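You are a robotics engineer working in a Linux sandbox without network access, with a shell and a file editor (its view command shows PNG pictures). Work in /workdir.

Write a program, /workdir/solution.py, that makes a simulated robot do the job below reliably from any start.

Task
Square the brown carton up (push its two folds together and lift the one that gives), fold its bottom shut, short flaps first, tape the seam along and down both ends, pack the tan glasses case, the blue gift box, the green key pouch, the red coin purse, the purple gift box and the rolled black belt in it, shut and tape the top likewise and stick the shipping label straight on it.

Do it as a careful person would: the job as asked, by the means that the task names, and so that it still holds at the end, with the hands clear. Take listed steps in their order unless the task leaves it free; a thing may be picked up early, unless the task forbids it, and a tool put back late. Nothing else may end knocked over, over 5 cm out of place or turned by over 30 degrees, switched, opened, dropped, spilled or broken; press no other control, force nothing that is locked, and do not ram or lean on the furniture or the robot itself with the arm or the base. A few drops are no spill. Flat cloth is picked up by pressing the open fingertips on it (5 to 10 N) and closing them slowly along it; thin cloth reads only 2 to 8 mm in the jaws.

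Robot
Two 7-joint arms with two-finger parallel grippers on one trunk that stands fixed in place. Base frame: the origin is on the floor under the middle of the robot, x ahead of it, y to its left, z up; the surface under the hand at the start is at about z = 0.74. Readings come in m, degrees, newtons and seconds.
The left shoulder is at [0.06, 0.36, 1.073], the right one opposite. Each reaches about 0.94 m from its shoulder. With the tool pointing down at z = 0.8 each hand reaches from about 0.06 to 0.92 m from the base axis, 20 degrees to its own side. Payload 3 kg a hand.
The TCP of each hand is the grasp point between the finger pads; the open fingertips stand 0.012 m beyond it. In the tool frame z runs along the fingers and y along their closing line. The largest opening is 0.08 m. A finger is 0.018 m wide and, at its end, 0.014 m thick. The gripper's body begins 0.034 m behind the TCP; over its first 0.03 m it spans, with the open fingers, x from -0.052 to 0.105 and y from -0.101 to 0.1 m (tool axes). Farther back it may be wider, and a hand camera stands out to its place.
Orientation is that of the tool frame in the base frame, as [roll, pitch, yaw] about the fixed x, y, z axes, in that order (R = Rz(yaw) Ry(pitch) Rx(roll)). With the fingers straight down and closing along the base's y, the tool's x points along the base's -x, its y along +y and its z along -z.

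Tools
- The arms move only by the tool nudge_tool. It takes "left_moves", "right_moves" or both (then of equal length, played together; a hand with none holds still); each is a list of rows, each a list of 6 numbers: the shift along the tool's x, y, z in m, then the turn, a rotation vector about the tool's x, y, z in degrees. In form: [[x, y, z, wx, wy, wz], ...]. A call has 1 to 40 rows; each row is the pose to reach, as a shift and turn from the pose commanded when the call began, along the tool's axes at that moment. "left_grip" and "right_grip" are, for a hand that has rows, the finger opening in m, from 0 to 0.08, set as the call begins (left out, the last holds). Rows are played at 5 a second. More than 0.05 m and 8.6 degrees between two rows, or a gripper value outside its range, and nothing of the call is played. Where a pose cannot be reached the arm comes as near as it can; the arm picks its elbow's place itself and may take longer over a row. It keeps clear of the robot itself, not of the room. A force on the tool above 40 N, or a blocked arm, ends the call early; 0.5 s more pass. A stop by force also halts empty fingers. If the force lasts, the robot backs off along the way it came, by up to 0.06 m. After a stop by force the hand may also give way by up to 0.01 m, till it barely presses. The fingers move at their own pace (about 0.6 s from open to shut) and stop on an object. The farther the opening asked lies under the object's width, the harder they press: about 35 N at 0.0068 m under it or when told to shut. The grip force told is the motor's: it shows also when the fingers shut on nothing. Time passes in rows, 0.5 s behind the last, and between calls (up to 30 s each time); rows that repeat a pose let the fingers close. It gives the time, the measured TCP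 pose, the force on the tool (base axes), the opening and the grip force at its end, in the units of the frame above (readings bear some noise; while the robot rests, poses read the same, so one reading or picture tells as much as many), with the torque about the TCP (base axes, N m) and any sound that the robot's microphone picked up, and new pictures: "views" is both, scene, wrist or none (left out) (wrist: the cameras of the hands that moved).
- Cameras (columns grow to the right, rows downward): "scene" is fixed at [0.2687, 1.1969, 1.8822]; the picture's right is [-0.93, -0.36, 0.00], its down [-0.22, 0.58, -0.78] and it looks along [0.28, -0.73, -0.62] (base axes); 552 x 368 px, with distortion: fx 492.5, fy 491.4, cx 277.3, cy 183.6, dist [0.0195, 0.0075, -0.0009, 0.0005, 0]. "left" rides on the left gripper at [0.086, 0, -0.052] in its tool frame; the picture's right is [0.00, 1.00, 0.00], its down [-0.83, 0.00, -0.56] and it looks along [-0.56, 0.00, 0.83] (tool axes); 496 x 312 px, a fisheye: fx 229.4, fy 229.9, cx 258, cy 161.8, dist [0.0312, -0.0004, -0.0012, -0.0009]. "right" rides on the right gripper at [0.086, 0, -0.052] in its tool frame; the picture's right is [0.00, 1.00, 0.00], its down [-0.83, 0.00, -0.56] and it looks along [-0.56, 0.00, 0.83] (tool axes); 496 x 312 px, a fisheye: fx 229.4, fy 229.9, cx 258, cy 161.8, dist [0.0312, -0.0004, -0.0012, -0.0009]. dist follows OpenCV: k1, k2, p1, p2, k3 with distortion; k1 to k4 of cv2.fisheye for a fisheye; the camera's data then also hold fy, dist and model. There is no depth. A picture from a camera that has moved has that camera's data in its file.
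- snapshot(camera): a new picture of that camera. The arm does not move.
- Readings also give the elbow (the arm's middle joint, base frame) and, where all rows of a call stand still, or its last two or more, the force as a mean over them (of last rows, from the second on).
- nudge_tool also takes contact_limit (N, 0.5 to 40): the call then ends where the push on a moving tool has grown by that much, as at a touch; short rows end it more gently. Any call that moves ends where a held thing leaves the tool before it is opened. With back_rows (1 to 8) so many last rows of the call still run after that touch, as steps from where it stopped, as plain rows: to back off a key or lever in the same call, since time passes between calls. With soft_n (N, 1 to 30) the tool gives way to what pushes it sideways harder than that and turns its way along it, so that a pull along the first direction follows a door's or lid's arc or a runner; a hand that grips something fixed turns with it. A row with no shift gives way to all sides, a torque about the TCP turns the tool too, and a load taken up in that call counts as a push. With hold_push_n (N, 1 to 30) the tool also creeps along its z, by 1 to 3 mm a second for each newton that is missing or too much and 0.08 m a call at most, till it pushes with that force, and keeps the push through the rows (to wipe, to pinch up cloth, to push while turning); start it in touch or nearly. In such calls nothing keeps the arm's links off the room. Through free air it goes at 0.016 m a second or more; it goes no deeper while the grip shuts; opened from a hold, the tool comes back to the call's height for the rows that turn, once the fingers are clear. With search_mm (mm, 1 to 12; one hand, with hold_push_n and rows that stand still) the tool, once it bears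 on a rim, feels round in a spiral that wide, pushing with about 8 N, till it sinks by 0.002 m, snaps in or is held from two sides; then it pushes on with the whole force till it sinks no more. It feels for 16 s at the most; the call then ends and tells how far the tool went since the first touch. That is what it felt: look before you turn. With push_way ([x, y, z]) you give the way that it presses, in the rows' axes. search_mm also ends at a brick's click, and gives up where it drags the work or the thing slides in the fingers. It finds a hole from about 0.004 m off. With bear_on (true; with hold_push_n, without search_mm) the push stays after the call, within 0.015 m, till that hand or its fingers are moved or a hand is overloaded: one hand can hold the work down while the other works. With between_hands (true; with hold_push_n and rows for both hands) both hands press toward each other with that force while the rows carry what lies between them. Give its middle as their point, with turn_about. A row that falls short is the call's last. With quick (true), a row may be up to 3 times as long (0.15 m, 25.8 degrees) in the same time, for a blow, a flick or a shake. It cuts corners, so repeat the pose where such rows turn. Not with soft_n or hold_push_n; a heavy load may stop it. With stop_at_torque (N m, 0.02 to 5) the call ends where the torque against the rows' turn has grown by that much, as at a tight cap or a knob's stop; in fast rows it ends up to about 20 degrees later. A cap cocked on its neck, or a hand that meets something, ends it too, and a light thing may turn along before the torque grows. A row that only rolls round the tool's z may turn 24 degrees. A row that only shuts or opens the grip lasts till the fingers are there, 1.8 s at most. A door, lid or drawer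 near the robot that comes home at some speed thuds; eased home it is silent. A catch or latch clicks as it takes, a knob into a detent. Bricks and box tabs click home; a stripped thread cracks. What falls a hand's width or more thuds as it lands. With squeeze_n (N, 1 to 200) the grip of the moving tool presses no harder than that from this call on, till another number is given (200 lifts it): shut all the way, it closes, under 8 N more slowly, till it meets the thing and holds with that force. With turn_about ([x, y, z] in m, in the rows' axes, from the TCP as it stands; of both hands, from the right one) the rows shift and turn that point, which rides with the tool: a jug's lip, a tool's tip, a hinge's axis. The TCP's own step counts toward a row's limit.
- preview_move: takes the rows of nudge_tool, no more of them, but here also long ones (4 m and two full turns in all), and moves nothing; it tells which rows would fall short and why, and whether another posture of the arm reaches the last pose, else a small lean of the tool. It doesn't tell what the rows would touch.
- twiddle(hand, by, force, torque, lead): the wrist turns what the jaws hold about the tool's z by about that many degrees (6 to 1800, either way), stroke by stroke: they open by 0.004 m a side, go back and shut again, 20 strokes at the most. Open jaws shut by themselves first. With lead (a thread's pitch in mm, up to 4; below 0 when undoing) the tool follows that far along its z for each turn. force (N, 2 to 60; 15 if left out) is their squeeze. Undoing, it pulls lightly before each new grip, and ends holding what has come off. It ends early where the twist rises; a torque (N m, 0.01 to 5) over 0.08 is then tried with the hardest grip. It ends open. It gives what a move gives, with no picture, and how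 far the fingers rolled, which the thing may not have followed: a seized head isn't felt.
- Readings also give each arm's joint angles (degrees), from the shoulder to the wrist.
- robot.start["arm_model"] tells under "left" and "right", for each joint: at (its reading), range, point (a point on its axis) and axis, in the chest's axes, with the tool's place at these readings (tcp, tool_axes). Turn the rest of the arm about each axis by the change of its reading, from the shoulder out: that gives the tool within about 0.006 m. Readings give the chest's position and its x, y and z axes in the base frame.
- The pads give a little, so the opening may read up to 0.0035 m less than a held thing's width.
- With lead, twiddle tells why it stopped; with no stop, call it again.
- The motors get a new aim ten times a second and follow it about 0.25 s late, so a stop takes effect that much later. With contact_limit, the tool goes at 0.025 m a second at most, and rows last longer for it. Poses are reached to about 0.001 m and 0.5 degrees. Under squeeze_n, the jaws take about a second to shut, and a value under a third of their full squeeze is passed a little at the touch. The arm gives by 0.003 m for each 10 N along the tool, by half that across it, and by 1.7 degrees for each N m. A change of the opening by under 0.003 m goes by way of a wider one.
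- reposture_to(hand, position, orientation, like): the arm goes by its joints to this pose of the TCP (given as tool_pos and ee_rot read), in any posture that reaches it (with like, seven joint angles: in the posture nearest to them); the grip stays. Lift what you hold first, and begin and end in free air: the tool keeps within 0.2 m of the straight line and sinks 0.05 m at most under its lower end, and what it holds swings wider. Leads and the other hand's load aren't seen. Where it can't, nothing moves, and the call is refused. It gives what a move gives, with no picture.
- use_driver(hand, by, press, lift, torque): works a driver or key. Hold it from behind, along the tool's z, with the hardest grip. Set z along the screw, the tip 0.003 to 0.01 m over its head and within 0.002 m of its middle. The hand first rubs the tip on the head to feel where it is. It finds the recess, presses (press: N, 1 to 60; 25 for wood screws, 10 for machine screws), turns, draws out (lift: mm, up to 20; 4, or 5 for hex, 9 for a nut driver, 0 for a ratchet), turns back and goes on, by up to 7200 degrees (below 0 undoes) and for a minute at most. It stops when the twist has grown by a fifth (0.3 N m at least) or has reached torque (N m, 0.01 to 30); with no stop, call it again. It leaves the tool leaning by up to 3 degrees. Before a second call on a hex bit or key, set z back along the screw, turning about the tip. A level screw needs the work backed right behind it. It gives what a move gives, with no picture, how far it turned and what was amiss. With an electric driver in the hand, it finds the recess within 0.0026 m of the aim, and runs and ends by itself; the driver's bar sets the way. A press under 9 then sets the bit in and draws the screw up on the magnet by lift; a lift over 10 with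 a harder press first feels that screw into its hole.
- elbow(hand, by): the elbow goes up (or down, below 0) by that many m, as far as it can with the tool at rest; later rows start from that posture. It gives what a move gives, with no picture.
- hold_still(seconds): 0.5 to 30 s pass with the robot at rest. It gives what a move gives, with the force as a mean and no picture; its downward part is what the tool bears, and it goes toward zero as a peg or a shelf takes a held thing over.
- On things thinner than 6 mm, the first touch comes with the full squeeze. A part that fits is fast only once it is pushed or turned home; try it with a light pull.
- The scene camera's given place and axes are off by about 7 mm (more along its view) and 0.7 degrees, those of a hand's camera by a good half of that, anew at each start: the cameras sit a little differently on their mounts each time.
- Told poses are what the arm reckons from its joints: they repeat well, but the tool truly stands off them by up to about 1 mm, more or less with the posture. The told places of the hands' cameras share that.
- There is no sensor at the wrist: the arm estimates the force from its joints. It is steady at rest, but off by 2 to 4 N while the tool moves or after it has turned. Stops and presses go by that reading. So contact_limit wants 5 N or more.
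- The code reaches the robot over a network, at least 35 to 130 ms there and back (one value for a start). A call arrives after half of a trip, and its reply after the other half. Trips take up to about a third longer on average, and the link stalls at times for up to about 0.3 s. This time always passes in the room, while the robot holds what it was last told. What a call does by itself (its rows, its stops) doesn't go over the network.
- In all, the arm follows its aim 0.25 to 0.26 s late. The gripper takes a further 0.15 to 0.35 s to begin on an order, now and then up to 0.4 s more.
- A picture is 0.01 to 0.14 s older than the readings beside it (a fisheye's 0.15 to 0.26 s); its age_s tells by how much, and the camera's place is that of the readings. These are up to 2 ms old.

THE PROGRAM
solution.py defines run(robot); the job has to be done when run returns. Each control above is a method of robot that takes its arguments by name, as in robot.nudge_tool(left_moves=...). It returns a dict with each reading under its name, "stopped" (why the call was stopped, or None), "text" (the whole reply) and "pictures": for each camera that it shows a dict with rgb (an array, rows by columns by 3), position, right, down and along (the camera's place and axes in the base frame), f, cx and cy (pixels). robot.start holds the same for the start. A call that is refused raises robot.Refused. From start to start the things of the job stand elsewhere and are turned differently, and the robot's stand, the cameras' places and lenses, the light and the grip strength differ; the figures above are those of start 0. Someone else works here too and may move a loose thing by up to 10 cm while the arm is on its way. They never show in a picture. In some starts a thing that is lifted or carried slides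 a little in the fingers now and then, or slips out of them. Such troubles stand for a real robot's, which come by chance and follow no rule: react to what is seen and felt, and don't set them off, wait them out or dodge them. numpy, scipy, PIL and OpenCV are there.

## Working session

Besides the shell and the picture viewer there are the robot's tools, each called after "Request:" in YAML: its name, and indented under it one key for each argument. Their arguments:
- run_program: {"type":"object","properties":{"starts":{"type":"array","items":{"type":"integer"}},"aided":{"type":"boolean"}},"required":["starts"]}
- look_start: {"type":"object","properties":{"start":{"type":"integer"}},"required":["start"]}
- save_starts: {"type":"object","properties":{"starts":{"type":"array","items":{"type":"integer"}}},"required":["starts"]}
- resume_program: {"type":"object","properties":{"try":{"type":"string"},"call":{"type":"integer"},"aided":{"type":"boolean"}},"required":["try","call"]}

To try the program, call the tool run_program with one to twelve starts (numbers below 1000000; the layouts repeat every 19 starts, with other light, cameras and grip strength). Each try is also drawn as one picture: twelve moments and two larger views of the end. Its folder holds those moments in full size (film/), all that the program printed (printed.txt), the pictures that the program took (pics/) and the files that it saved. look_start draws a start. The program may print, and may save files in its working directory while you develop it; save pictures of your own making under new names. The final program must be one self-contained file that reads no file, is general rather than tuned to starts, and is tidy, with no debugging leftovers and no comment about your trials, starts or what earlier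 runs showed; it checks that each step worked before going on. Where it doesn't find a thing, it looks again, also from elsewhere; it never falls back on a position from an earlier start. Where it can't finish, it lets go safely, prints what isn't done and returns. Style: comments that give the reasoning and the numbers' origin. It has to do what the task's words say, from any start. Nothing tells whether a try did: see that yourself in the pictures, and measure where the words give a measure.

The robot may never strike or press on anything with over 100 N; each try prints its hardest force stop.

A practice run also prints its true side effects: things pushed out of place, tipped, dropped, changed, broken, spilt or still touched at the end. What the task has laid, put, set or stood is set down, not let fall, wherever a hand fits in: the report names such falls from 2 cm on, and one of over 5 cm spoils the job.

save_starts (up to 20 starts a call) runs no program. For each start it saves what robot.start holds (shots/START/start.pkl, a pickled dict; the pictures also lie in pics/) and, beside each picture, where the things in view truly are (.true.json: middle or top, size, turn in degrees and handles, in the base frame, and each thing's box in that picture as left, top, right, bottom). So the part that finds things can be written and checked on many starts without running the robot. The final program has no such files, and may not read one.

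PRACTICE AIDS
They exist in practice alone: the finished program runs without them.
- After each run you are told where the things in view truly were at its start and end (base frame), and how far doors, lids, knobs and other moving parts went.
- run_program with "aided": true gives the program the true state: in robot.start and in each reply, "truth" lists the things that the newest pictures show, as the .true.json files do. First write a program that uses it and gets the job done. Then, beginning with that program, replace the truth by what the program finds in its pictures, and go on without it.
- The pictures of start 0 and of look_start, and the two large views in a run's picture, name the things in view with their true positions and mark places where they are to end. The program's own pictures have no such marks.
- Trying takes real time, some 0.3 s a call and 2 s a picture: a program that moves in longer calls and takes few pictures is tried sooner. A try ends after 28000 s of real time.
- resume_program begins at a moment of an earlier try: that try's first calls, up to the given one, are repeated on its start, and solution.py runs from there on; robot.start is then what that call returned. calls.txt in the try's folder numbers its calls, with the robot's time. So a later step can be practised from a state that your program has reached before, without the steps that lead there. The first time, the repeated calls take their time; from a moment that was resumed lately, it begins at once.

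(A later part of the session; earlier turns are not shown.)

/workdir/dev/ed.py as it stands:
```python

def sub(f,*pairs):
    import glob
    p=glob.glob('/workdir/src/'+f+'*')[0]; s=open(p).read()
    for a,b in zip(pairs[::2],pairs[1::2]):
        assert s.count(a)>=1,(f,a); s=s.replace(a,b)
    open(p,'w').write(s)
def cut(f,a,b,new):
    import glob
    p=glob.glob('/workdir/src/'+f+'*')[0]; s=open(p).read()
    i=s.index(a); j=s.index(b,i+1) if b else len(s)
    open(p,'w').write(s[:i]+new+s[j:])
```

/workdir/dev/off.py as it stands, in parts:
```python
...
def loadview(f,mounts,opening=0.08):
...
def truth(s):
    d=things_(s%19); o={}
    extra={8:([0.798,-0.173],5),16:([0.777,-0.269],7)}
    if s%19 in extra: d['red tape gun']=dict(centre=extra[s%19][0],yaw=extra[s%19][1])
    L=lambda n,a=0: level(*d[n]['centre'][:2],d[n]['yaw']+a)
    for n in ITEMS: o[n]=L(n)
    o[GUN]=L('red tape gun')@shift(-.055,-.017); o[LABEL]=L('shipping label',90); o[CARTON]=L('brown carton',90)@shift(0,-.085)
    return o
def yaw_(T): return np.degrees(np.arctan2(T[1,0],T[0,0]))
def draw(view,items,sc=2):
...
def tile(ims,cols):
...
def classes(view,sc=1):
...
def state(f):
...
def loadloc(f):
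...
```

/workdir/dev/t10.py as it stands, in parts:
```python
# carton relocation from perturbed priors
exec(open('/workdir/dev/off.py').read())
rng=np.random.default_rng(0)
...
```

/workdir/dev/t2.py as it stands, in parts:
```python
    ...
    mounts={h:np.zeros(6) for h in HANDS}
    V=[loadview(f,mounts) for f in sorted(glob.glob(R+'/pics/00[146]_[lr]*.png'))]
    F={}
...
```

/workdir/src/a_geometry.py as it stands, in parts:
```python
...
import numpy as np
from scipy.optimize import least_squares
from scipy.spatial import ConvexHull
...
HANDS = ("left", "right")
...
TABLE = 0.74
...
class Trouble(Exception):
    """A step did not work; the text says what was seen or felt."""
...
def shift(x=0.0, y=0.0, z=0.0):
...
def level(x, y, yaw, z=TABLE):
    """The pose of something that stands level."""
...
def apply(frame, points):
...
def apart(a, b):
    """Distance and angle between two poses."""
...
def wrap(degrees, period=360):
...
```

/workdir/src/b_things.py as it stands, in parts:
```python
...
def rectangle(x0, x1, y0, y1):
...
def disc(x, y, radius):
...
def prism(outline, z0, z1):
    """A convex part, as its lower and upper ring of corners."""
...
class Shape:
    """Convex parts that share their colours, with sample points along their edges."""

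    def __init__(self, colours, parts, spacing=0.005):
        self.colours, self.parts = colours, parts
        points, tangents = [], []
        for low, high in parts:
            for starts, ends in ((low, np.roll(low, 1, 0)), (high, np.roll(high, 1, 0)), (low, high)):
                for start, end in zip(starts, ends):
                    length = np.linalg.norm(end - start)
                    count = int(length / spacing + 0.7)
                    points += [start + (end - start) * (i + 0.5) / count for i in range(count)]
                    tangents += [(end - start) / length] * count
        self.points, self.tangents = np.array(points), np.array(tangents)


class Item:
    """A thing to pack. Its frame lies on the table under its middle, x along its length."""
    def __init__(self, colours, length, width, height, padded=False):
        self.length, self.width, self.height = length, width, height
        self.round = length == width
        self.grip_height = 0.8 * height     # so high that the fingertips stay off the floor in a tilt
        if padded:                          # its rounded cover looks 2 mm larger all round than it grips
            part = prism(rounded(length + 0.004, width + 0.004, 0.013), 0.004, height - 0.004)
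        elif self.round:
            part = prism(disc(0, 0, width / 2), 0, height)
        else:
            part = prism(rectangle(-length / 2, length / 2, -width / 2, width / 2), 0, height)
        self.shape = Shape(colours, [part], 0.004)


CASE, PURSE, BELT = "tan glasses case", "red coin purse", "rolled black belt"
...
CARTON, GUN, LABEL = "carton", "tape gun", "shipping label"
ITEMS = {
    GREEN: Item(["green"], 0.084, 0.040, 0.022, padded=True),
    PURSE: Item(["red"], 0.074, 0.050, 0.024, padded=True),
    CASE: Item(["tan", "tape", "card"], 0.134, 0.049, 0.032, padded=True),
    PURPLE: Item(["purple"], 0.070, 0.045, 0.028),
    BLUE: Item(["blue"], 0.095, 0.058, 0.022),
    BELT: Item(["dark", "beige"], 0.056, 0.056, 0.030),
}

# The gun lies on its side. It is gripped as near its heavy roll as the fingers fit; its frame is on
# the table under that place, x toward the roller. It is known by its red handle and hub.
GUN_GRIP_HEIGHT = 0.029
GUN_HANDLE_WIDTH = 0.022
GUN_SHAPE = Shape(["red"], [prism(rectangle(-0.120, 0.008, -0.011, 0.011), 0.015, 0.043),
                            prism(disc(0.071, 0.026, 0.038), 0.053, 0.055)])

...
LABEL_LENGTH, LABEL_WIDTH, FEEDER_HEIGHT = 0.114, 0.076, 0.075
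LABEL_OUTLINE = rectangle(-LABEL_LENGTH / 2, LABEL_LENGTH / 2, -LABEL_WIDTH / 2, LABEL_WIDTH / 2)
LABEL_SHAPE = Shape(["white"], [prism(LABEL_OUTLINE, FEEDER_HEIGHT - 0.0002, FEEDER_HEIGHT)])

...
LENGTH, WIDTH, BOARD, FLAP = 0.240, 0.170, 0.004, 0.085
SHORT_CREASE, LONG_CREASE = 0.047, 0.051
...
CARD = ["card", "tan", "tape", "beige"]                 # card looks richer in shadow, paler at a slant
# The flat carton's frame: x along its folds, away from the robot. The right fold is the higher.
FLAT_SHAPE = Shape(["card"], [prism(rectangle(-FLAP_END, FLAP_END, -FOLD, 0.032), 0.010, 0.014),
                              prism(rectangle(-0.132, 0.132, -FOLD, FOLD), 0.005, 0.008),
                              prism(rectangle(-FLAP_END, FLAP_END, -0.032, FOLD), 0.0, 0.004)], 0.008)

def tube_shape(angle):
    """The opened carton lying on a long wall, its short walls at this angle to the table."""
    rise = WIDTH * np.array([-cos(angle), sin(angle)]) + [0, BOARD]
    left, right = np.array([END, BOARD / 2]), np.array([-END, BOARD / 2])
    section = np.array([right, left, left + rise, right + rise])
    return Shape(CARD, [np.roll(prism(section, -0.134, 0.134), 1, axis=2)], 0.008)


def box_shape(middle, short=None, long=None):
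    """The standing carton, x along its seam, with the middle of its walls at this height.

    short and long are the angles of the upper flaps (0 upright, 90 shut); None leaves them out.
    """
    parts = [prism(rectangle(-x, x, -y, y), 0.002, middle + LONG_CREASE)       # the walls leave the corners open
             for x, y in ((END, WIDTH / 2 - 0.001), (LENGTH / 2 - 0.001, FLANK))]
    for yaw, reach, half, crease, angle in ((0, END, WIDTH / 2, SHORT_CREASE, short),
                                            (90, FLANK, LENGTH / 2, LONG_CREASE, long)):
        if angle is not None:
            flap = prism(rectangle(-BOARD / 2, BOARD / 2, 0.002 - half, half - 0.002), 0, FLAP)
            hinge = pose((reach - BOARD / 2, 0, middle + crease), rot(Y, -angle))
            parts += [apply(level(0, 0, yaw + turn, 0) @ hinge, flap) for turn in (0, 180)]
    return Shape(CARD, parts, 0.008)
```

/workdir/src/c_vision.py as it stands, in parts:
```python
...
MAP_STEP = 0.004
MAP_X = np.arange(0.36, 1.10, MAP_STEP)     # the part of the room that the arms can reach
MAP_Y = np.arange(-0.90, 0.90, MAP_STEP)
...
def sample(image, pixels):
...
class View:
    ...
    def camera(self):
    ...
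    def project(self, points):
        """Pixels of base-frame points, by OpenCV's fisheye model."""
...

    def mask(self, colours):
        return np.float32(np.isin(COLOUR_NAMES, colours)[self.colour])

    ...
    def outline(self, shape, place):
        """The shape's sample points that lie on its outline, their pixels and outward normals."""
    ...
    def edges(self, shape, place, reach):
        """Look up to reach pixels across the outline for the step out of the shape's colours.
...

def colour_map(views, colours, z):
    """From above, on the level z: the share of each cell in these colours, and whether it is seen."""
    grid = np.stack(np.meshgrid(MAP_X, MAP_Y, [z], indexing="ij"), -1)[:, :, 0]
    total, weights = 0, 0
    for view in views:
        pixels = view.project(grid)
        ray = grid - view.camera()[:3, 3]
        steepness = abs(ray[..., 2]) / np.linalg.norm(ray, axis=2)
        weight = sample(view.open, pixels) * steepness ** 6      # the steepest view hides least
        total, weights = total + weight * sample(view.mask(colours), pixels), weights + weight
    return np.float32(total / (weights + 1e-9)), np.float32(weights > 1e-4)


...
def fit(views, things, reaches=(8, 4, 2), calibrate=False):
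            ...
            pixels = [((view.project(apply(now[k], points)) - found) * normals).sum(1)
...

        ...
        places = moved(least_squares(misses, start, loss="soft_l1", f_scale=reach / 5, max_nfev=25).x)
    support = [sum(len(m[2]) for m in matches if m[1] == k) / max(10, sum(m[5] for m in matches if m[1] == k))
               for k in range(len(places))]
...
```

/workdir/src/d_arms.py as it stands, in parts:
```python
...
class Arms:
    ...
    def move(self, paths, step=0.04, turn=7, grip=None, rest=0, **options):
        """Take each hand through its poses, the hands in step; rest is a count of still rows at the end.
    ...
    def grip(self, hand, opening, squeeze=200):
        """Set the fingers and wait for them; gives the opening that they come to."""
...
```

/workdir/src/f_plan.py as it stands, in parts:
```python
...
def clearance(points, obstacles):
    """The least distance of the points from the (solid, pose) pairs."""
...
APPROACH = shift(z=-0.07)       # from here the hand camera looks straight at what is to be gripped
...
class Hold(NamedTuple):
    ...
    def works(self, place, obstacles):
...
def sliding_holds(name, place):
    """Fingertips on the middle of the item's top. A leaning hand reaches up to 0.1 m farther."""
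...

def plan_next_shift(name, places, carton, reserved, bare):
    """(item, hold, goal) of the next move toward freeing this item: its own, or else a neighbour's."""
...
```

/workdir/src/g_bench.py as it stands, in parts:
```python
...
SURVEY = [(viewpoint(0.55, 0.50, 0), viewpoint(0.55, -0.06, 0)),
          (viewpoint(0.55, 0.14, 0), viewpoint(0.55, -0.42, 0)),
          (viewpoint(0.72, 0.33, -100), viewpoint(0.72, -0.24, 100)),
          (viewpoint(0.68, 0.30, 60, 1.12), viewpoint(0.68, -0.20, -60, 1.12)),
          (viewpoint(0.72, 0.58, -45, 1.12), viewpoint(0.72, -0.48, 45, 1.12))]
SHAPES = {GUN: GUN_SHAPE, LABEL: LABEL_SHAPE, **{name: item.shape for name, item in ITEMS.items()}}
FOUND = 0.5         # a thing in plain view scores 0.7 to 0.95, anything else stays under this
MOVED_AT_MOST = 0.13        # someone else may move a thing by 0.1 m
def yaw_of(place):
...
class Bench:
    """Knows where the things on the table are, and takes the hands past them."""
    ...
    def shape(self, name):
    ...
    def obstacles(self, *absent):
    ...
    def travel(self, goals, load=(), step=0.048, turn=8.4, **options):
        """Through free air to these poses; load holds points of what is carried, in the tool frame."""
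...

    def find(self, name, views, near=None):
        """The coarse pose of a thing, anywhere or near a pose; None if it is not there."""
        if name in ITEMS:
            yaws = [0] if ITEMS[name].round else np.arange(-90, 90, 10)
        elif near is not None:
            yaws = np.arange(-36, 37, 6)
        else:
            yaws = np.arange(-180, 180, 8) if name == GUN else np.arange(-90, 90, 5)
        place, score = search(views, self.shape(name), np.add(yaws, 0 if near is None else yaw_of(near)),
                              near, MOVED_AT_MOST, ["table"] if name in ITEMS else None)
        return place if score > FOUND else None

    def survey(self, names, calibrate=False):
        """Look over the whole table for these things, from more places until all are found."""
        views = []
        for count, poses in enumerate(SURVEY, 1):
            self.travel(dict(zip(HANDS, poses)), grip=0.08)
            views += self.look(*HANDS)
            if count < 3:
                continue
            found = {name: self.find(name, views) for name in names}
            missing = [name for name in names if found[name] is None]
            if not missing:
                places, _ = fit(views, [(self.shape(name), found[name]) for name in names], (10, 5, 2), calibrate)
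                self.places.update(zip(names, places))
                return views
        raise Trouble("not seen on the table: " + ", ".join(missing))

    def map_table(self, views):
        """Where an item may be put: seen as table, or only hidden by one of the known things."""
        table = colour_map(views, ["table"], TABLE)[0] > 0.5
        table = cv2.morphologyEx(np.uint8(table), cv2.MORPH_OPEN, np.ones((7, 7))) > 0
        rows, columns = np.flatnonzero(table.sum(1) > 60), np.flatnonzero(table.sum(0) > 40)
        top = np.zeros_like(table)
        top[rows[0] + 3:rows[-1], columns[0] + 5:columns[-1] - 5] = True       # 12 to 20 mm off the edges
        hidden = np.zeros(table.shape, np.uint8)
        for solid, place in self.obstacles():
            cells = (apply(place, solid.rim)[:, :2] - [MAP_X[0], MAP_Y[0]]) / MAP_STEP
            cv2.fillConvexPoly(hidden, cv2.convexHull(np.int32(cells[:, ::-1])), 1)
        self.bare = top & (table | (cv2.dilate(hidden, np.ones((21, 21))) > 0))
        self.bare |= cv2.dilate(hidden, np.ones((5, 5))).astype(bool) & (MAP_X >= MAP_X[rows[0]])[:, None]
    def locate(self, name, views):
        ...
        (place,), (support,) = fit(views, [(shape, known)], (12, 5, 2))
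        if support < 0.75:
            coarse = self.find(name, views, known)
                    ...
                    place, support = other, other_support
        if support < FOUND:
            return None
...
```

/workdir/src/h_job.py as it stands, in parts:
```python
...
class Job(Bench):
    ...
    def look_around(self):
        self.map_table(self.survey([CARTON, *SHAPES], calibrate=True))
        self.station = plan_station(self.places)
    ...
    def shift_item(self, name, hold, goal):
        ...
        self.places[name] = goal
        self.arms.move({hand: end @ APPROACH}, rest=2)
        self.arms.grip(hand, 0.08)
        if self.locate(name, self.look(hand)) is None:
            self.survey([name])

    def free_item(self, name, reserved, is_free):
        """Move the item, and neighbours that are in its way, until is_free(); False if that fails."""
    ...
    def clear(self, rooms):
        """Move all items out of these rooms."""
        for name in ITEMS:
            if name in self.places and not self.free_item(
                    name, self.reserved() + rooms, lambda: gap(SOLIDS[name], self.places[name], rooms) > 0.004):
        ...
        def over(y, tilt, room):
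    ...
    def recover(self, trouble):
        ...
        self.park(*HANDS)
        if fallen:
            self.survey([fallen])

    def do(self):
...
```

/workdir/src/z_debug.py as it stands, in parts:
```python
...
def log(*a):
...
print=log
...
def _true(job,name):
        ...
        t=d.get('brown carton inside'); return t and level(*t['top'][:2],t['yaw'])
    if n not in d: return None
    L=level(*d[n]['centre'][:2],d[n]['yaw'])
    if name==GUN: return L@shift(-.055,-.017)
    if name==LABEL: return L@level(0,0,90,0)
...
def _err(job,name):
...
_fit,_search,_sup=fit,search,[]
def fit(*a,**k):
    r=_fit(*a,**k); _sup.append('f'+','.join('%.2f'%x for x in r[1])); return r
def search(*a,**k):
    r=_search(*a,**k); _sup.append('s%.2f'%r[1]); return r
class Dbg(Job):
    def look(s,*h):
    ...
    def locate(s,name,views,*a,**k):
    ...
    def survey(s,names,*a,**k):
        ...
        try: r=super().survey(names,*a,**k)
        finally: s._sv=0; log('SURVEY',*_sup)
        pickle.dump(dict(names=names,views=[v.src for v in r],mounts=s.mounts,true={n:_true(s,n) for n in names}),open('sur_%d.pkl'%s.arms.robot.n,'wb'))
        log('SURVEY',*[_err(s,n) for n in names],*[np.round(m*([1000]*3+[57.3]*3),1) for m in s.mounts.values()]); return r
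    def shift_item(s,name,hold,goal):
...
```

```bash
cd /workdir && cat > /tmp/p.py <<'E'
exec(open('/workdir/dev/ed.py').read())
cut('c_','def colour_map','def fit(','''def colour_map(views, colours, heights=(0,)):
    """A map of the table: how much each cell shows these colours at all these heights, and whether it is seen.

    With the heights of a thing's foot and top, just its ground plan is left of its outline.
    """
    grid = np.stack(np.meshgrid(np.add(heights, TABLE), MAP_X, MAP_Y, indexing="ij"), -1)[..., [1, 2, 0]]
    total, weights = 0, 0
    for view in views:
        mask = cv2.morphologyEx(view.mask(colours), cv2.MORPH_CLOSE, np.ones((3, 3)))       # over print and stitches
        layers = [view.project(layer) for layer in grid]
        own, seen = (np.min([sample(image, pixels) for pixels in layers], 0) for image in (mask, view.open))
        ray = grid[0] - view.camera()[:3, 3]
        weight = seen * (ray[..., 2] / np.linalg.norm(ray, axis=2)) ** 6        # the steepest view hides least
        total, weights = total + weight * own, weights + weight
    return np.float32(total / (weights + 1e-9)), np.float32(weights > 1e-4)


def search(views, shape, yaws, allowed, on_table=False):
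    """Slide the shape's ground plan over the colour map. Gives (score, pose) for each yaw, the best first.

    The inside should have the shape's colours, and a 12 mm band around it should not; with
    on_table the band should show the table. The score is 1 at most.
    """
    own, seen = colour_map(views, shape.colours, shape.heights)
    foreign = own + 0.4 * (seen - colour_map(views, ["table"], shape.heights[-1:])[0]) if on_table else own

    def mean(image, kernel):
        total, count = (cv2.filter2D(i, -1, kernel, borderType=cv2.BORDER_CONSTANT) for i in (image, seen))
        return total / np.maximum(count, 0.7 * kernel.sum())

    found = []
    for yaw in yaws:
        corners = [apply(level(0, 0, yaw), part.reshape(-1, 3))[:, 1::-1] / MAP_STEP
                   for part in shape.parts if part[..., 2].min() < 0.08]       # flaps are no part of the ground plan
        half = int(max(abs(c).max() for c in corners)) + 6
        inside = np.zeros((2 * half + 1,) * 2, np.float32)
        for c in corners:
            cv2.fillConvexPoly(inside, cv2.convexHull(np.int32(np.round(c + half))), 1)
        band = cv2.dilate(inside, np.ones((9, 9))) - cv2.dilate(inside, np.ones((3, 3)))
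        score = np.where(allowed, mean(own, inside) - mean(foreign, band), -9)
        i, j = np.unravel_index(score.argmax(), score.shape)
        found.append((float(score[i, j]), level(MAP_X[i], MAP_Y[j], yaw)))
    return sorted(found, key=lambda option: -option[0])


''')
sub('b_','''    """Convex parts that share their colours, with sample points along their edges."""

    def __init__(self, colours, parts, spacing=0.005):
        self.colours, self.parts = colours, parts''','''    """Convex parts that share their colours, with sample points along their edges.

    heights are those at which the whole ground plan lies within the thing.
    """

    def __init__(self, colours, heights, parts, spacing=0.005):
        self.colours, self.heights, self.parts = colours, heights, parts''',
'Shape(colours, [part], 0.004)','Shape(colours, (0.25 * height, 0.75 * height), [part], 0.004)',
'''Shape(["red"], [prism(rectangle(-0.120, 0.008, -0.011, 0.011), 0.015, 0.043),
''','''Shape(["red"], [0.042], [prism(rectangle(-0.120, 0.008, -0.011, 0.011), 0.015, 0.043),
         ''','Shape(["white"], [','Shape(["white"], [FEEDER_HEIGHT], [','Shape(["card"], [','Shape(["card"], [0.007], [','''0.014),
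''','''0.014),
         ''','''0.005, 0.008),
''','''0.005, 0.008),
         ''','Shape(CARD, [np.roll','Shape(CARD, (0.01, WIDTH), [np.roll','Shape(CARD, parts','Shape(CARD, (0.01, middle + SHORT_CREASE), parts')
cut('g_','    def find(self','    def map_table','''    def find(self, name, views, near=None):
        """(support, pose) of the best match for a thing, anywhere or near a pose; support 0 if there is none."""
        if name in ITEMS:
            yaws = [0] if ITEMS[name].round else np.arange(-90, 90, 15)
        elif near is not None:
            yaws = yaw_of(near) + np.arange(-36, 37, 6)
        else:
            yaws = np.arange(-180, 180, 8) if name == GUN else np.arange(-90, 90, 5)
        allowed = near is None or np.hypot(MAP_X[:, None] - near[0, 3], MAP_Y - near[1, 3]) < MOVED_AT_MOST
        best, tried = (0, None), []
        for score, coarse in search(views, self.shape(name), yaws, allowed, name in ITEMS):
            if score > 0.25 and best[0] < CLEAR and all(np.dot(apart(coarse, other), (1, 0.001)) > 0.025 for other in tried):
                tried.append(coarse)
                (place,), (support,) = fit(views, [(self.shape(name), coarse)], (16, 8, 4, 2) if name == CARTON else (8, 4, 2))
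                best = max(best, (support, place), key=lambda option: option[0])
        return best

    def overview(self):
        """Ever more views of the whole table."""
        views = []
        for count, poses in enumerate(SURVEY, 1):
            self.travel(dict(zip(HANDS, poses)), grip=0.08)
            views += self.look(*HANDS)
            if count >= 3:
                yield views

    def survey(self, names):
        """Look over the whole table for these things, from more places until all are seen clearly."""
        for views in self.overview():
            found = {name: self.find(name, views, None if name in ITEMS else self.places.get(name)) for name in names}
            if not self.places:     # the first look, before which the cameras' mounts are not known
                seen = {name: (self.shape(name), place) for name, (support, place) in found.items() if support}
                if seen:
                    fit(views, seen.values(), (10, 5, 2), calibrate=True)
                found = {name: self.find(name, views) for name in names}
            if all(support > CLEAR for support, _ in found.values()):
                break
        missing = [name for name in names if found[name][0] < FOUND]
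        if missing:
            raise Trouble("not seen on the table: " + ", ".join(missing))
        self.places.update({name: place for name, (_, place) in found.items()})
        return views

''')
cut('g_','        if support < 0.75:','        if support < FOUND','''        if support < CLEAR:
            support, place = max((support, place), self.find(name, views, known), key=lambda option: option[0])
''')
sub('g_','colour_map(views, ["table"], TABLE)','colour_map(views, ["table"])','FOUND = 0.5         # a thing in plain view scores 0.7 to 0.95, anything else stays under this','''# The share of its outline that must meet an edge: a thing in plain view has 0.8 to 1, a wrong match about 0.4.
FOUND, CLEAR = 0.55, 0.75''')
sub('h_','self.survey([CARTON, *SHAPES], calibrate=True)','self.survey([CARTON, *SHAPES])')
sub('z_',"'s%.2f'%r[1]","'s%.2f'%r[0][0]","        finally: s._sv=0; log('SURVEY',*_sup)","        except Trouble: log('SURVEY',*_sup); raise\n        finally: s._sv=0",
"log('SURVEY',*[_err(s,n) for n in names],*[np.round(m*([1000]*3+[57.3]*3),1) for m in s.mounts.values()])","log('SURVEY',len(r),*[n[:4]+_err(s,n).split('err')[-1] for n in names])")
E
python3 /tmp/p.py; python3 dev/t10.py runs/050_start125/loc*.pkl runs/052*/loc_1[6-9]*.pkl; cat > dev/t11.py <<'E'
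# replay surveys
exec(open('/workdir/dev/off.py').read())
_s=search; SC=[]
def search(*a):
    r=_s(*a); SC.append(r[0][0]); return r
for R in sys.argv[1:]:
    s=int(R.split('start')[1]); T=truth(s); t0=time.time(); T[GUN]=T[GUN]@shift(.021)
    b=Bench.__new__(Bench); b.places={}; b.mounts={h:np.zeros(6) for h in HANDS}; b.carton_shape=FLAT_SHAPE
    V=[loadview(f,b.mounts) for f in (sorted(glob.glob(R+'/pics/00[146]_[lr]*.png')) if '037' in R else sorted(glob.glob(R+'/pics/*_[lr]*.png'))[:6])]
    b.overview=lambda:[V]
    try: b.survey([CARTON,*SHAPES][:9])
    except Trouble as e: print(s,e); continue
    o=''
    for (n,p),sc in zip(b.places.items(),SC[-9:]):
        d=(p-T[n])[:2,3]*1000; o+=' %s %.0f %.0f(%.0f %.0f %.0f)'%(n.split()[0][:3],sc*100,100*fit(V,[(b.shape(n),p)],(2,))[1][0],*d,wrap(yaw_(p)-yaw_(T[n]),180) if n!=BELT else 0)
    print(s,'%.0fs'%(time.time()-t0),o.replace('-0','0'))
E
python3 dev/t11.py runs/037* runs/038_start11[05] runs/050*
```

```text
050_start125/loc_12.pkl (0.136, 0, 0) 2 ['0/0', '0/0', '0/0', '0/0'] 0.5s
050_start125/loc_124.pkl (0.136, None, None) 2 ['1/1', '1/0', '1/0', '0/0'] 0.6s
050_start125/loc_137.pkl (0.052, 0, 0) 2 ['0/0', '1/0', '0/0', '0/0'] 0.3s
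050_start125/loc_144.pkl (0.052, 0, -33) 2 ['0/0', '0/0', '0/0', '0/0'] 0.4s
050_start125/loc_154.pkl (0.052, 0, -33) 2 ['0/0', '0/0', '0/0', '0/0'] 0.4s
050_start125/loc_19.pkl (0.136, 0, 0) 2 ['0/0', '1/0', '0/0', '0/0'] 0.4s
050_start125/loc_22.pkl (0.136, 0, 0) 2 ['0/0', '0/0', '0/0', '0/0'] 0.2s
050_start125/loc_37.pkl (0.136, 0, 0) 2 ['2/1', '0/0', '0/0', '0/0'] 0.4s
050_start125/loc_45.pkl (0.136, 0, 0) 2 ['0/0', None, None, '0/0'] 0.6s
050_start125/loc_53.pkl (0.136, None, 0) 2 ['0/0', '0/0', '0/0', '0/0'] 0.4s
050_start125/loc_63.pkl (0.136, None, 0) 2 ['0/0', '0/0', '0/0', '0/0'] 0.4s
050_start125/loc_71.pkl (0.136, None, 50) 2 ['0/0', '0/0', '0/0', '0/0'] 0.4s
052_start129/loc_172.pkl (0.052, -33, -33) 1 [None, None, None, None] 0.7s
101 18s  car 95 94(0 -7 -1) tap 79 95(2 -12 0) shi 88 93(0 -6 0) gre 81 93(2 -16 2) red 78 96(1 -6 1) tan 83 97(0 -6 0) pur 81 92(-1 -16 0) blu 90 90(2 -17 -1) rol 90 100(1 -5 0)
102 20s  car 95 92(0 4 -1) tap 70 96(0 2 0) shi 93 99(1 7 0) gre 84 98(-1 1 1) red 84 100(-1 7 0) tan 74 95(0 9 -1) pur 63 80(-1 2 1) blu 93 99(-1 1 0) rol 89 94(0 6 0)
103 18s  car 97 92(5 -4 -1) tap 74 97(6 -5 0) shi 88 98(7 1 0) gre 89 98(5 -6 0) red 73 97(6 -2 1) tan 67 63(7 5 0) pur 80 90(4 -6 -1) blu 91 97(6 -6 1) rol 90 99(7 1 0)
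111 16s  car 96 92(-9 -8 0) tap 74 93(-8 -10 1) shi 87 99(-7 -3 0) gre 85 97(-9 -10 -1) red 82 100(-8 -4 0) tan 84 99(-7 -4 0) pur 80 88(-9 -9 -1) blu 89 99(-8 -10 0) rol 89 97(-8 -2 0)
114 26s  car 94 93(-1 -1 0) tap 73 91(-1 0 1) shi 90 92(-1 -1 0) gre 85 81(-2 0 -2) red 76 98(-1 -1 0) tan 83 99(-1 -1 0) pur 90 93(-2 0 0) blu 92 95(-2 0 0) rol 83 91(0 -1 0)
118 not seen on the table: rolled black belt
110 26s  car 95 90(5 -1 -1) tap 75 92(2 -1 0) shi 86 96(1 0 0) gre 90 100(1 -2 -1) red 76 96(1 0 0) tan 86 99(1 1 0) pur 71 86(2 -3 -1) blu 77 89(3 -4 -1) rol 87 97(0 -1 0)
115 28s  car 94 93(2 -2 0) tap 78 97(1 -2 0) shi 88 98(1 -2 0) gre 91 99(1 -3 -2) red 78 99(0 -1 0) tan 88 99(1 -1 0) pur 72 88(1 -3 0) blu 86 72(1 -3 0) rol 81 95(1 -2 0)
116 24s  car 95 92(3 -1 0) tap 75 93(2 -2 0) shi 90 94(2 -1 0) gre 89 96(2 -2 -2) red 78 98(2 0 0) tan 81 95(2 0 -1) pur 82 84(1 -2 -1) blu 90 97(2 -3 0) rol 88 97(2 1 0)
120 20s  car 94 91(2 -1 -1) tap 82 95(2 -2 0) shi 89 95(1 -2 0) gre 81 97(0 -1 2) red 78 98(2 -1 0) tan 81 94(1 -2 0) pur 81 94(1 -2 1) blu 90 93(2 -2 0) rol 89 99(2 -1 0)
125 29s  car 95 90(2 -4 -1) tap 73 96(0 -4 0) shi 89 95(0 -3 0) gre 87 98(-1 -3 -1) red 78 98(1 -3 -1) tan 88 83(1 -2 0) pur 71 77(-2 -4 -1) blu 88 83(-1 -4 0) rol 86 99(1 -3 0)
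129 26s  car 96 93(0 -7 0) tap 79 97(-1 -7 1) shi 88 95(-1 -6 0) gre 88 100(-1 -8 -1) red 78 98(-2 -7 0) tan 87 97(-1 -6 0) pur 75 94(-2 -7 0) blu 83 92(-1 -8 0) rol 88 95(-2 -7 0)
```

```bash
cd /workdir && cat > /tmp/p.py <<'E'
exec(open('/workdir/dev/ed.py').read())
sub('c_','''        mask = cv2.morphologyEx(view.mask(colours), cv2.MORPH_CLOSE, np.ones((3, 3)))       # over print and stitches
''','''        mask = view.mask(colours)
        if "table" not in colours:      # print, studs and what is seen through the open carton belong to the thing
            mask = np.float32(binary_fill_holes(mask))
''')
sub('a_','from scipy.optimize','from scipy.ndimage import binary_fill_holes\nfrom scipy.optimize')
sub('g_','(10, 5, 2), calibrate=True','(16, 12, 8, 4, 2), calibrate=True')
E
python3 /tmp/p.py; (python3 dev/t10.py runs/050_start125/loc_{45,137}.pkl runs/052*/loc_1[6-9]*.pkl; python3 dev/t11.py runs/037*) > /tmp/o1 & python3 dev/t11.py runs/038_start11[058] runs/050*; wait; cat /tmp/o1
```

```text
110 34s  car 95 89(5 -1 -1) tap 75 93(1 -1 0) shi 89 96(1 0 0) gre 93 100(1 -2 -1) red 80 97(1 0 0) tan 86 99(1 1 0) pur 71 86(2 -3 -1) blu 76 89(3 -3 -1) rol 87 96(0 -1 0)
115 40s  car 94 93(2 -2 0) tap 78 97(1 -2 0) shi 94 98(1 -2 0) gre 94 99(1 -3 -2) red 81 99(0 -1 0) tan 88 99(1 -1 0) pur 72 89(1 -3 0) blu 87 72(1 -3 0) rol 81 94(1 -2 0)
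118 not seen on the table: rolled black belt
116 32s  car 95 92(3 -1 0) tap 75 93(2 -2 0) shi 91 94(2 -1 0) gre 93 97(1 -3 -2) red 83 98(2 0 0) tan 81 95(2 0 -1) pur 82 84(1 -2 -1) blu 91 97(2 -4 0) rol 89 98(3 0 0)
120 32s  car 94 91(2 -1 -1) tap 82 94(2 -2 0) shi 91 95(1 -2 0) gre 81 96(0 0 2) red 82 98(1 -1 0) tan 81 94(1 -2 0) pur 81 93(1 -2 1) blu 90 93(2 -2 0) rol 89 99(2 -1 0)
125 31s  car 95 90(2 -4 -1) tap 73 96(-1 -4 0) shi 91 95(0 -3 0) gre 90 98(-1 -3 -1) red 83 98(0 -3 -1) tan 88 83(1 -2 0) pur 71 78(-2 -4 -2) blu 88 83(-1 -4 0) rol 86 99(1 -3 0)
129 24s  car 96 93(0 -8 0) tap 79 97(-1 -8 1) shi 91 94(-1 -7 0) gre 93 100(-1 -9 -1) red 82 98(-2 -7 0) tan 87 97(-1 -6 0) pur 74 94(-2 -8 0) blu 83 92(-1 -8 0) rol 88 94(-2 -7 0)
050_start125/loc_45.pkl (0.136, 0, 0) 2 ['0/0', '0/0', '0/0', '0/0'] 0.4s
050_start125/loc_137.pkl (0.052, 0, 0) 2 ['1/0', '0/0', '0/0', '0/0'] 0.5s
052_start129/loc_172.pkl (0.052, -33, -33) 1 ['0/0', None, None, None] 0.6s
101 28s  car 95 94(0 -8 -1) tap 79 94(2 -12 0) shi 90 93(0 -7 0) gre 81 93(2 -16 2) red 82 96(1 -6 1) tan 84 98(0 -7 0) pur 81 93(-1 -17 0) blu 90 90(1 -17 -1) rol 89 100(1 -5 0)
102 32s  car 95 93(0 5 -1) tap 70 96(0 3 0) shi 96 99(2 8 0) gre 87 98(-1 2 1) red 89 100(-1 7 0) tan 74 95(1 10 -1) pur 62 81(0 3 1) blu 93 99(-1 2 0) rol 89 96(0 7 0)
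103 26s  car 97 92(5 -4 -1) tap 74 97(6 -5 0) shi 92 98(6 1 0) gre 92 98(4 -6 1) red 76 97(6 -2 1) tan 67 63(7 5 0) pur 81 91(4 -6 0) blu 91 97(6 -6 1) rol 90 99(7 1 0)
111 24s  car 96 92(-9 -8 0) tap 74 93(-9 -10 1) shi 93 99(-7 -3 0) gre 88 97(-9 -10 -1) red 86 100(-8 -4 0) tan 84 99(-7 -4 0) pur 80 87(-10 -9 -2) blu 89 98(-8 -10 0) rol 89 97(-8 -2 0)
114 39s  car 94 93(-1 -1 0) tap 73 91(-1 0 1) shi 94 92(-1 -1 0) gre 85 82(-2 0 -2) red 81 97(-1 -1 0) tan 83 99(-1 -1 0) pur 90 93(-2 0 0) blu 91 96(-2 0 0) rol 84 89(0 -1 0)
118 not seen on the table: rolled black belt
```

```bash
cd /workdir && ls runs/050_start129/pics | head -16 | tr '\n' ' '; ls runs/037_start101/pics | grep png | tr '\n' ' '; cat > /tmp/t.py <<'E'
exec(open('/workdir/dev/off.py').read())
d=loadloc('runs/050_start129/sur_9.pkl'); M=d['mounts']; V=d['views']; T=d['true']; T[GUN]=T[GUN]@shift(.021)
P=lambda: print(*[np.round(M[h]*([1000]*3+[57.3]*3),1) for h in HANDS])
P()
for h in HANDS: M[h]=np.zeros(6)
b=Bench.__new__(Bench); b.carton_shape=FLAT_SHAPE
F={n:b.find(n,V) for n in T}; pl=[p for s,p in F.values()]; print([round(s,2) for s,p in F.values()])
for r in (16,12,8,4,2,2,2):
    t=time.time(); pl,sup=fit(V,[(b.shape(n),p) for n,p in zip(T,pl)],(r,),True); P(); print('   ',np.round(np.mean([(p-T[n])[:2,3] for n,p in zip(T,pl)],0)*1000,1),round(time.time()-t,1))
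E
python3 /tmp/t.py
```

```text
000_left.json 000_left.png 000_right.json 000_right.png 000_scene.json 000_scene.png 002_left.json 002_left.png 003_right.json 003_right.png 006_left.json 006_left.png 007_right.json 007_right.png 010_left.json 010_left.png 000_left.png 000_right.png 000_scene.png 001_left.png 001_right.png 002_left.png 003_right.png 004_left.png 004_right.png 005_left.png 005_right.png [ 6.5 -0.6  4.6 -0.  -0.2  0.4] [-5.  -1.4  3.8 -0.3 -0.3 -0.1]
[0.67, 0.58, 0.69, 0.72, 0.72, 0.84, 0.77, 0.72, 0.68]
[ 6.7  0.1  3.8  0.1 -0.2  0.4] [-5.8 -2.1  3.1 -0.4 -0.3 -0.1]
    [-0.3 -0.8] 2.3
[ 6.6 -0.2  4.   0.  -0.2  0.4] [-5.4 -2.5  3.1 -0.4 -0.3 -0.1]
    [-0.5 -0.8] 1.7
[ 6.7 -0.1  4.   0.1 -0.2  0.4] [-5.4 -2.2  3.2 -0.4 -0.3 -0.1]
    [-0.5 -0.8] 1.8
[ 6.7 -0.1  4.   0.  -0.2  0.4] [-5.1 -1.9  3.4 -0.3 -0.3 -0. ]
    [-0.5 -0.7] 1.7
[ 6.8 -0.1  4.3  0.  -0.2  0.4] [-4.9 -1.8  3.7 -0.3 -0.4 -0. ]
    [-0.5 -0.8] 1.2
[ 6.8 -0.1  4.4  0.  -0.2  0.4] [-4.8 -1.8  3.8 -0.3 -0.4 -0. ]
    [-0.5 -0.9] 1.6
[ 6.9 -0.1  4.4  0.  -0.2  0.4] [-4.8 -1.7  3.8 -0.3 -0.4 -0. ]
    [-0.5 -0.8] 1.0
```

```bash
cd /workdir && sed -i 's/(16, 12, 8, 4, 2), calibrate/(12, 5, 2), calibrate/' src/g_bench.py && sed -i "s/\[:6\])\]/[2:8])]/" dev/t11.py && sed -i 's/return L@shift(-.055,-.017)/return L@shift(-.034,-.017)/' src/z_debug.py && (python3 dev/t11.py runs/038_start11[04] runs/050_start125 > /tmp/o1 & python3 dev/t11.py runs/038_start11[58] runs/050_start129; wait; cat /tmp/o1); cat > /tmp/t.py <<'E'
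exec(open('/workdir/dev/off.py').read())
M=state('runs/038_start118/state_36.pkl')['mounts']; T=truth(118)[BELT]
V=[loadview(f,M) for f in sorted(glob.glob('runs/038_start118/pics/*_[lr]*.png'))[2:8]]; ims=[]
for v in V[::2]:
    c=tuple(map(float,(np.array([496,312])-v.project(T[:3,3]+.01*Z))*4))
    ims+=[cv2.getRectSubPix(np.ascontiguousarray(i),(360,360),c) for i in (draw(v,[(SHAPES[BELT],T)],4),classes(v,4))]
cv2.imwrite('v/a.png',tile(ims[::2]+ims[1::2],3))
print(fit(V,[(SHAPES[BELT],T)])[1],[(s,p[:2,3]) for s,p in search(V,SHAPES[BELT],[0],True,True)],T[:2,3])
E
python3 /tmp/t.py
```

```text
115 28s  car 93 91(0 0 0) tap 81 96(-1 -1 0) shi 89 98(1 0 0) gre 92 100(-1 -1 -1) red 82 97(0 1 0) tan 86 100(0 1 0) pur 73 87(0 -1 0) blu 84 60(0 -2 -1) rol 83 92(0 -1 0)
118 not seen on the table: rolled black belt
129 28s  car 95 91(0 0 0) tap 76 95(-1 0 0) shi 91 93(1 -1 0) gre 93 96(-1 -1 -1) red 82 97(0 -1 0) tan 87 97(0 -1 0) pur 73 92(-2 -1 0) blu 81 88(-1 0 0) rol 88 90(0 -2 0)
110 20s  car 95 88(1 -1 0) tap 76 92(0 -1 0) shi 90 96(1 -1 0) gre 91 95(-1 -2 -1) red 80 96(0 -1 0) tan 87 98(0 -1 0) pur 70 86(0 -2 -1) blu 75 86(1 -3 -1) rol 87 94(0 -2 0)
114 27s  car 94 92(-1 0 0) tap 70 92(-1 0 0) shi 93 98(-1 -1 0) gre 84 75(-2 0 -2) red 81 99(-2 -1 0) tan 82 100(-1 -1 0) pur 89 93(-2 0 -1) blu 91 95(-2 0 0) rol 85 91(-1 -1 0)
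125 25s  car 94 88(0 -1 0) tap 78 95(-1 0 0) shi 91 96(0 0 0) gre 90 100(-1 0 -1) red 86 97(0 -1 0) tan 88 84(0 0 0) pur 76 83(-1 -1 -2) blu 88 78(-1 -1 0) rol 86 98(0 -1 0)
[0.44357976653696496] [(0.6648119688034058, array([0.872, 0.68 ]))] [0.87 0.68]
```

View /workdir/v/a.png

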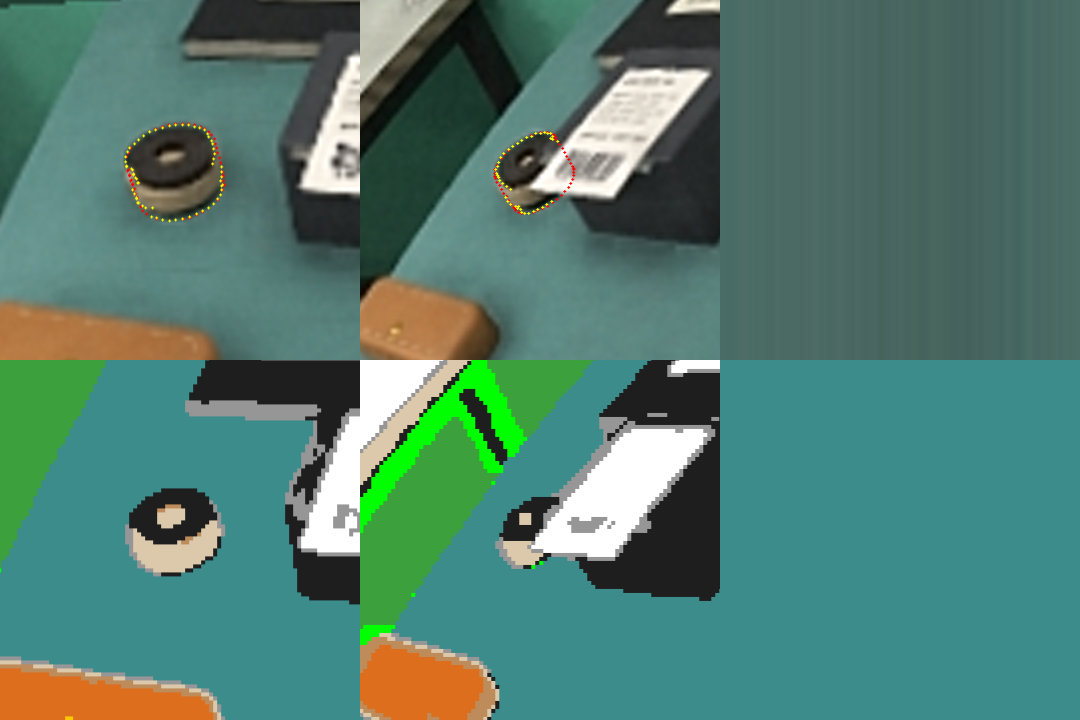

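```bash
cd /workdir && cat > /tmp/p.py <<'E'
exec(open('/workdir/dev/ed.py').read())
cut('c_','    support = [sum(len(m[2])',None,'''    counts = np.zeros((len(places), 2))
    for view, k, points, _, _, in_view in matches:
        counts[k] += view.trust(places[k][:3, 3]) * np.array([len(points), in_view])
    return places, counts[:, 0] / np.maximum(counts[:, 1], 0.5)

''')
sub('c_','''        ray = grid[0] - view.camera()[:3, 3]
        weight = seen * (ray[..., 2] / np.linalg.norm(ray, axis=2)) ** 6        # the steepest view hides least
''','''        weight = seen * view.trust(grid[0])
''','''    def mask(self, colours):''','''    def trust(self, points):
        """How much this view counts for these points: the steeper it looks at them, the less is hidden."""
        ray = points - self.camera()[:3, 3]
        return (ray[..., 2] / np.linalg.norm(ray, axis=-1)) ** 6

    def mask(self, colours):''')
sub('b_','''        self.round = length == width
''','''        self.round, self.padded = length == width, padded
''','''        self.shape = Shape(colours, (0.25''','''        self.shape = Shape(colours, (0.25''','''        elif self.round:
            part = prism(disc(0, 0, width / 2), 0, height)
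''','''        elif self.round:
            part = prism(disc(0, 0, width / 2), 0, height)
        elif length == height:              # a round thing on its rim
            part = prism(disc(0, height / 2, height / 2), -width / 2, width / 2)[..., [0, 2, 1]]
''','''0.056, 0.056, 0.030),
}
''','''0.056, 0.056, 0.030),
}
# What has slipped from the fingers may land on a narrow face; until it is laid flat it counts as another item.
ATTITUDES = {name: [name, f"{name} on its side", f"{name} on end"] for name in ITEMS}
ITEMS.update({attitude: Item(item.shape.colours, along, item.height, up, item.padded)
              for name, item in ITEMS.items()
              for attitude, along, up in zip(ATTITUDES[name][1:], (item.length, item.width), (item.width, item.length))})
''')
sub('h_','self.survey([CARTON, *SHAPES])','self.survey([CARTON, GUN, LABEL, *ATTITUDES])',
'''        for name in ITEMS:
            if abs(''','''        for name in ATTITUDES:
            if abs(''','''        if fallen:
            self.survey([fallen])
''','''        if fallen in ITEMS:
            self.find_fallen(fallen)
        elif fallen:
            del self.places[fallen]
            self.survey([fallen])
''','''    def free_item(''','''    def find_fallen(self, name):
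        """Find an item that has slipped from the fingers, and lay it flat if it stands on a narrow face."""
        for _ in range(4):
            for attitude in ATTITUDES[name]:
                self.places.pop(attitude, None)
            for views in self.overview():
                found = {attitude: self.find(attitude, views) for attitude in ATTITUDES[name]}
                attitude = max(found, key=lambda key: found[key][0])
                support, place = found[attitude]
                if support > CLEAR:
                    break
            if support < FOUND:
                raise Trouble(f"the {name} is not seen on the table")
            self.places[attitude] = place
            if attitude == name:
                return
            self.shift_item(attitude, *plan_toppling(attitude, place, self.obstacles(attitude)))
        raise Trouble(f"the {name} does not lie flat")

    def free_item(''',
'''        self.arms.move({hand: end @ APPROACH}, rest=2)
        self.arms.grip(hand, 0.08)
        if self.locate(name, self.look(hand)) is None:
''','''        self.arms.move({hand: end @ APPROACH}, rest=2)
        self.arms.grip(hand, 0.08)
        if name in ATTITUDES and self.locate(name, self.look(hand)) is None:
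''')
sub('f_','def plan_next_shift(','''def plan_toppling(name, place, obstacles):
    """(hold, goal) that draws the top of an upright item sideways, toward more room, until it tips over."""
    def room(way):
        landing = apply(place, [(0, way * ITEMS[name].height, 0.01)])
        return min(clearance(landing, obstacles), landing[0, 0] - 0.55, 0.04) - 0.01 * landing[0, 0]

    goal = place @ shift(y=max((1, -1), key=room) * (ITEMS[name].width + 0.01))
    for hold in sliding_holds(name, place):
        if hold.works(place, obstacles) and hold.works(goal, obstacles):
            return hold, goal
    raise Trouble(f"the fingers cannot get at the {name}")


def plan_next_shift(''')
sub('z_',"    if n not in d: return None","    n=n.split(' on ')[0]\n    if n not in d: return None")
E
python3 /tmp/p.py; cat > /tmp/t.py <<'E'
exec(open('/workdir/dev/off.py').read())
b=Bench.__new__(Bench); b.carton_shape=FLAT_SHAPE
for f,names in (('054_start129/sur_204',ATTITUDES),('050_start120/sur_9',ATTITUDES)):
    d=loadloc('runs/%s.pkl'%f)
    for n in names: print(f,n,[(round(float(s),2),p is not None and np.round(p[:2,3]*1000).tolist()) for s,p in (b.find(a,d['views']) for a in ATTITUDES[n])])
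E
python3 dev/t11.py runs/038_start11[58] > /tmp/o1 & python3 /tmp/t.py; wait; cat /tmp/o1
```

```text
054_start129/sur_204 green key pouch [(1.0, [601.0, -439.0]), (0.64, [592.0, -436.0]), (0.51, [601.0, -415.0])]
054_start129/sur_204 red coin purse [(1.0, [736.0, 468.0]), (0.5, [732.0, 460.0]), (0.44, [718.0, 449.0])]
054_start129/sur_204 tan glasses case [(0.14, [828.0, -317.0]), (0.18, [809.0, -325.0]), (0.03, [442.0, 14.0])]
054_start129/sur_204 purple gift box [(0.78, [919.0, -481.0]), (0.95, [909.0, -479.0]), (0.36, [891.0, -464.0])]
054_start129/sur_204 blue gift box [(0.95, [817.0, -485.0]), (0.58, [817.0, -467.0]), (0.0, False)]
054_start129/sur_204 rolled black belt [(0.96, [610.0, 354.0]), (0.51, [610.0, 351.0]), (0.51, [610.0, 351.0])]
050_start120/sur_9 green key pouch [(0.98, [922.0, -528.0]), (0.75, [915.0, -520.0]), (0.57, [368.0, -198.0])]
050_start120/sur_9 red coin purse [(1.0, [740.0, 288.0]), (0.57, [741.0, 292.0]), (0.48, [730.0, 303.0])]
050_start120/sur_9 tan glasses case [(0.95, [775.0, 437.0]), (0.45, [776.0, 434.0]), (0.19, [731.0, 437.0])]
050_start120/sur_9 purple gift box [(0.96, [613.0, -514.0]), (0.73, [608.0, -510.0]), (0.43, [606.0, -501.0])]
050_start120/sur_9 blue gift box [(0.98, [781.0, -519.0]), (0.54, [769.0, -520.0]), (0.32, [758.0, -506.0])]
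050_start120/sur_9 rolled black belt [(0.98, [651.0, 301.0]), (0.5, [647.0, 302.0]), (0.5, [647.0, 302.0])]Traceback (most recent call last):
  File "/workdir/dev/t11.py", line 7, in <module>
    s=int(R.split('start')[1]); T=truth(s); t0=time.time(); T[GUN]=T[GUN]@shift(.021)
                                  ~~~~~^^^
  File "<string>", line 17, in truth
  File "<string>", line 16, in <lambda>
KeyError: 'green key pouch on its side'
```

```bash
cd /workdir && sed -i 's/for n in ITEMS: o\[n\]=L(n)/for n in ATTITUDES: o[n]=L(n)/; s/shift(-.055,-.017)/shift(-.034,-.017)/' dev/off.py && sed -i 's/; T\[GUN\]=T\[GUN\]@shift(.021)//' dev/t11.py && (python3 dev/t11.py runs/038_start11[58] > /tmp/o1 2>&1 &) ; src/mk.py 21 runs/050_start129/state_151.pkl halt
```

```text
(no output)
```

Request:
resume_program:
  try: "050_start129"
  call: 151
  aided: true

```text
start 129: the program ran to its end; ended at 865 s after 186 calls; force stops 0; side effects: order carton back top is still touched; order carton front top is still touched; picture: runs/055_start129/film.png
truly, at the start (base frame, m): tan glasses case middle [0.608, 0.483, 0.756], turned -77.0 degrees; brown carton inside top [0.693, 0.085, 0.828], turned -90.0 degrees; blue gift box middle [0.819, -0.485, 0.751], turned 177.0 degrees; green key pouch middle [0.603, -0.438, 0.751], turned 75.0 degrees; red coin purse middle [0.736, 0.469, 0.752], turned 40.0 degrees; purple gift box middle [0.919, -0.475, 0.754], turned -99.0 degrees; rolled black belt middle [0.61, 0.356, 0.755], turned -43.0 degrees; shipping label middle [0.848, 0.35, 0.815], turned -90.0 degrees; brown carton back bottom flap middle [0.644, -0.085, 0.752], turned to 0.0 degrees (shut 90.0, open 0.0); brown carton right bottom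 flap middle [0.648, -0.12, 0.745], turned to -0.0 degrees (shut 90.0, open 0.0); brown carton back wall middle [0.738, -0.085, 0.752], turned to 178.0 degrees (shut 90.0, open 0.0); brown carton right wall middle [0.738, -0.12, 0.745], turned to 2.0 degrees (shut 90.0, open 0.0); red tape gun middle [0.752, -0.3, 0.769], turned 0.0 degrees; brown carton right top flap middle [0.828, -0.12, 0.745], turned to -0.0 degrees (shut 90.0, open 0.0); brown carton back top flap middle [0.832, -0.085, 0.752], turned to 0.0 degrees (shut 90.0, open 0.0); brown carton front bottom flap middle [0.644, 0.085, 0.742], turned to 0.0 degrees (shut 90.0, open 0.0)
truly, at the end (base frame, m): brown carton middle [0.632, -0.086, 0.793], turned 168.0 degrees; blue gift box middle [0.648, -0.003, 0.778], turned 75.0 degrees; green key pouch middle [0.704, -0.011, 0.758], turned 77.0 degrees; purple gift box middle [0.746, -0.018, 0.761], turned -103.0 degrees; rolled black belt middle [0.649, -0.001, 0.804], turned 35.0 degrees; shipping label middle [0.848, 0.35, 0.815], turned -90.0 degrees; brown carton back top flap middle [0.665, 0.07, 0.884], turned to 19.7 degrees (shut 90.0, open 0.0); brown carton front top flap middle [0.635, -0.072, 0.884], turned to 20.0 degrees (shut 90.0, open 0.0); brown carton back wall middle [0.668, 0.084, 0.792], turned to 90.1 degrees (shut 90.0, open 0.0); brown carton left top flap middle [0.728, -0.017, 0.845], turned to 82.7 degrees (shut 90.0, open 0.0); brown carton right top flap middle [0.573, 0.015, 0.845], turned to 82.6 degrees (shut 90.0, open 0.0); brown carton right wall middle [0.531, 0.024, 0.792], turned to 89.9 degrees (shut 90.0, open 0.0); brown carton left bottom flap middle [0.727, -0.017, 0.745], turned to 89.7 degrees (shut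 90.0, open 0.0); red tape gun middle [0.758, -0.299, 0.769], turned 0.0 degrees; label feeder middle [0.874, 0.35, 0.777], turned -90.0 degrees
truly, parts that move: brown carton back bottom flap turns from 90 (shut) to 0 (open) degrees: 0 at the start, 0 to 90 on the way, 90 at the end; brown carton right bottom flap turns from 90 (shut) to 0 (open) degrees: -0 at the start, -0 to 89.9 on the way, 89.7 at the end; brown carton back wall turns from 90 (shut) to 0 (open) degrees: 178 at the start, 90.1 to 178 on the way, 90.1 at the end; brown carton right wall turns from 90 (shut) to 0 (open) degrees: 2 at the start, 2 to 89.9 on the way, 89.9 at the end; brown carton right top flap turns from 90 (shut) to 0 (open) degrees: -0 at the start, -69.5 to 134.7 on the way, 82.6 at the end; brown carton back top flap turns from 90 (shut) to 0 (open) degrees: 0 at the start, -32.5 to 19.7 on the way, 19.7 at the end; brown carton front bottom flap turns from 90 (shut) to 0 (open) degrees: 0 at the start, 0 to 90.1 on the way, 90 at the end; brown carton front top flap turns from 90 (shut) to 0 (open) degrees: -32.5 at the start, -33 to 20 on the way, 20 at the end
```

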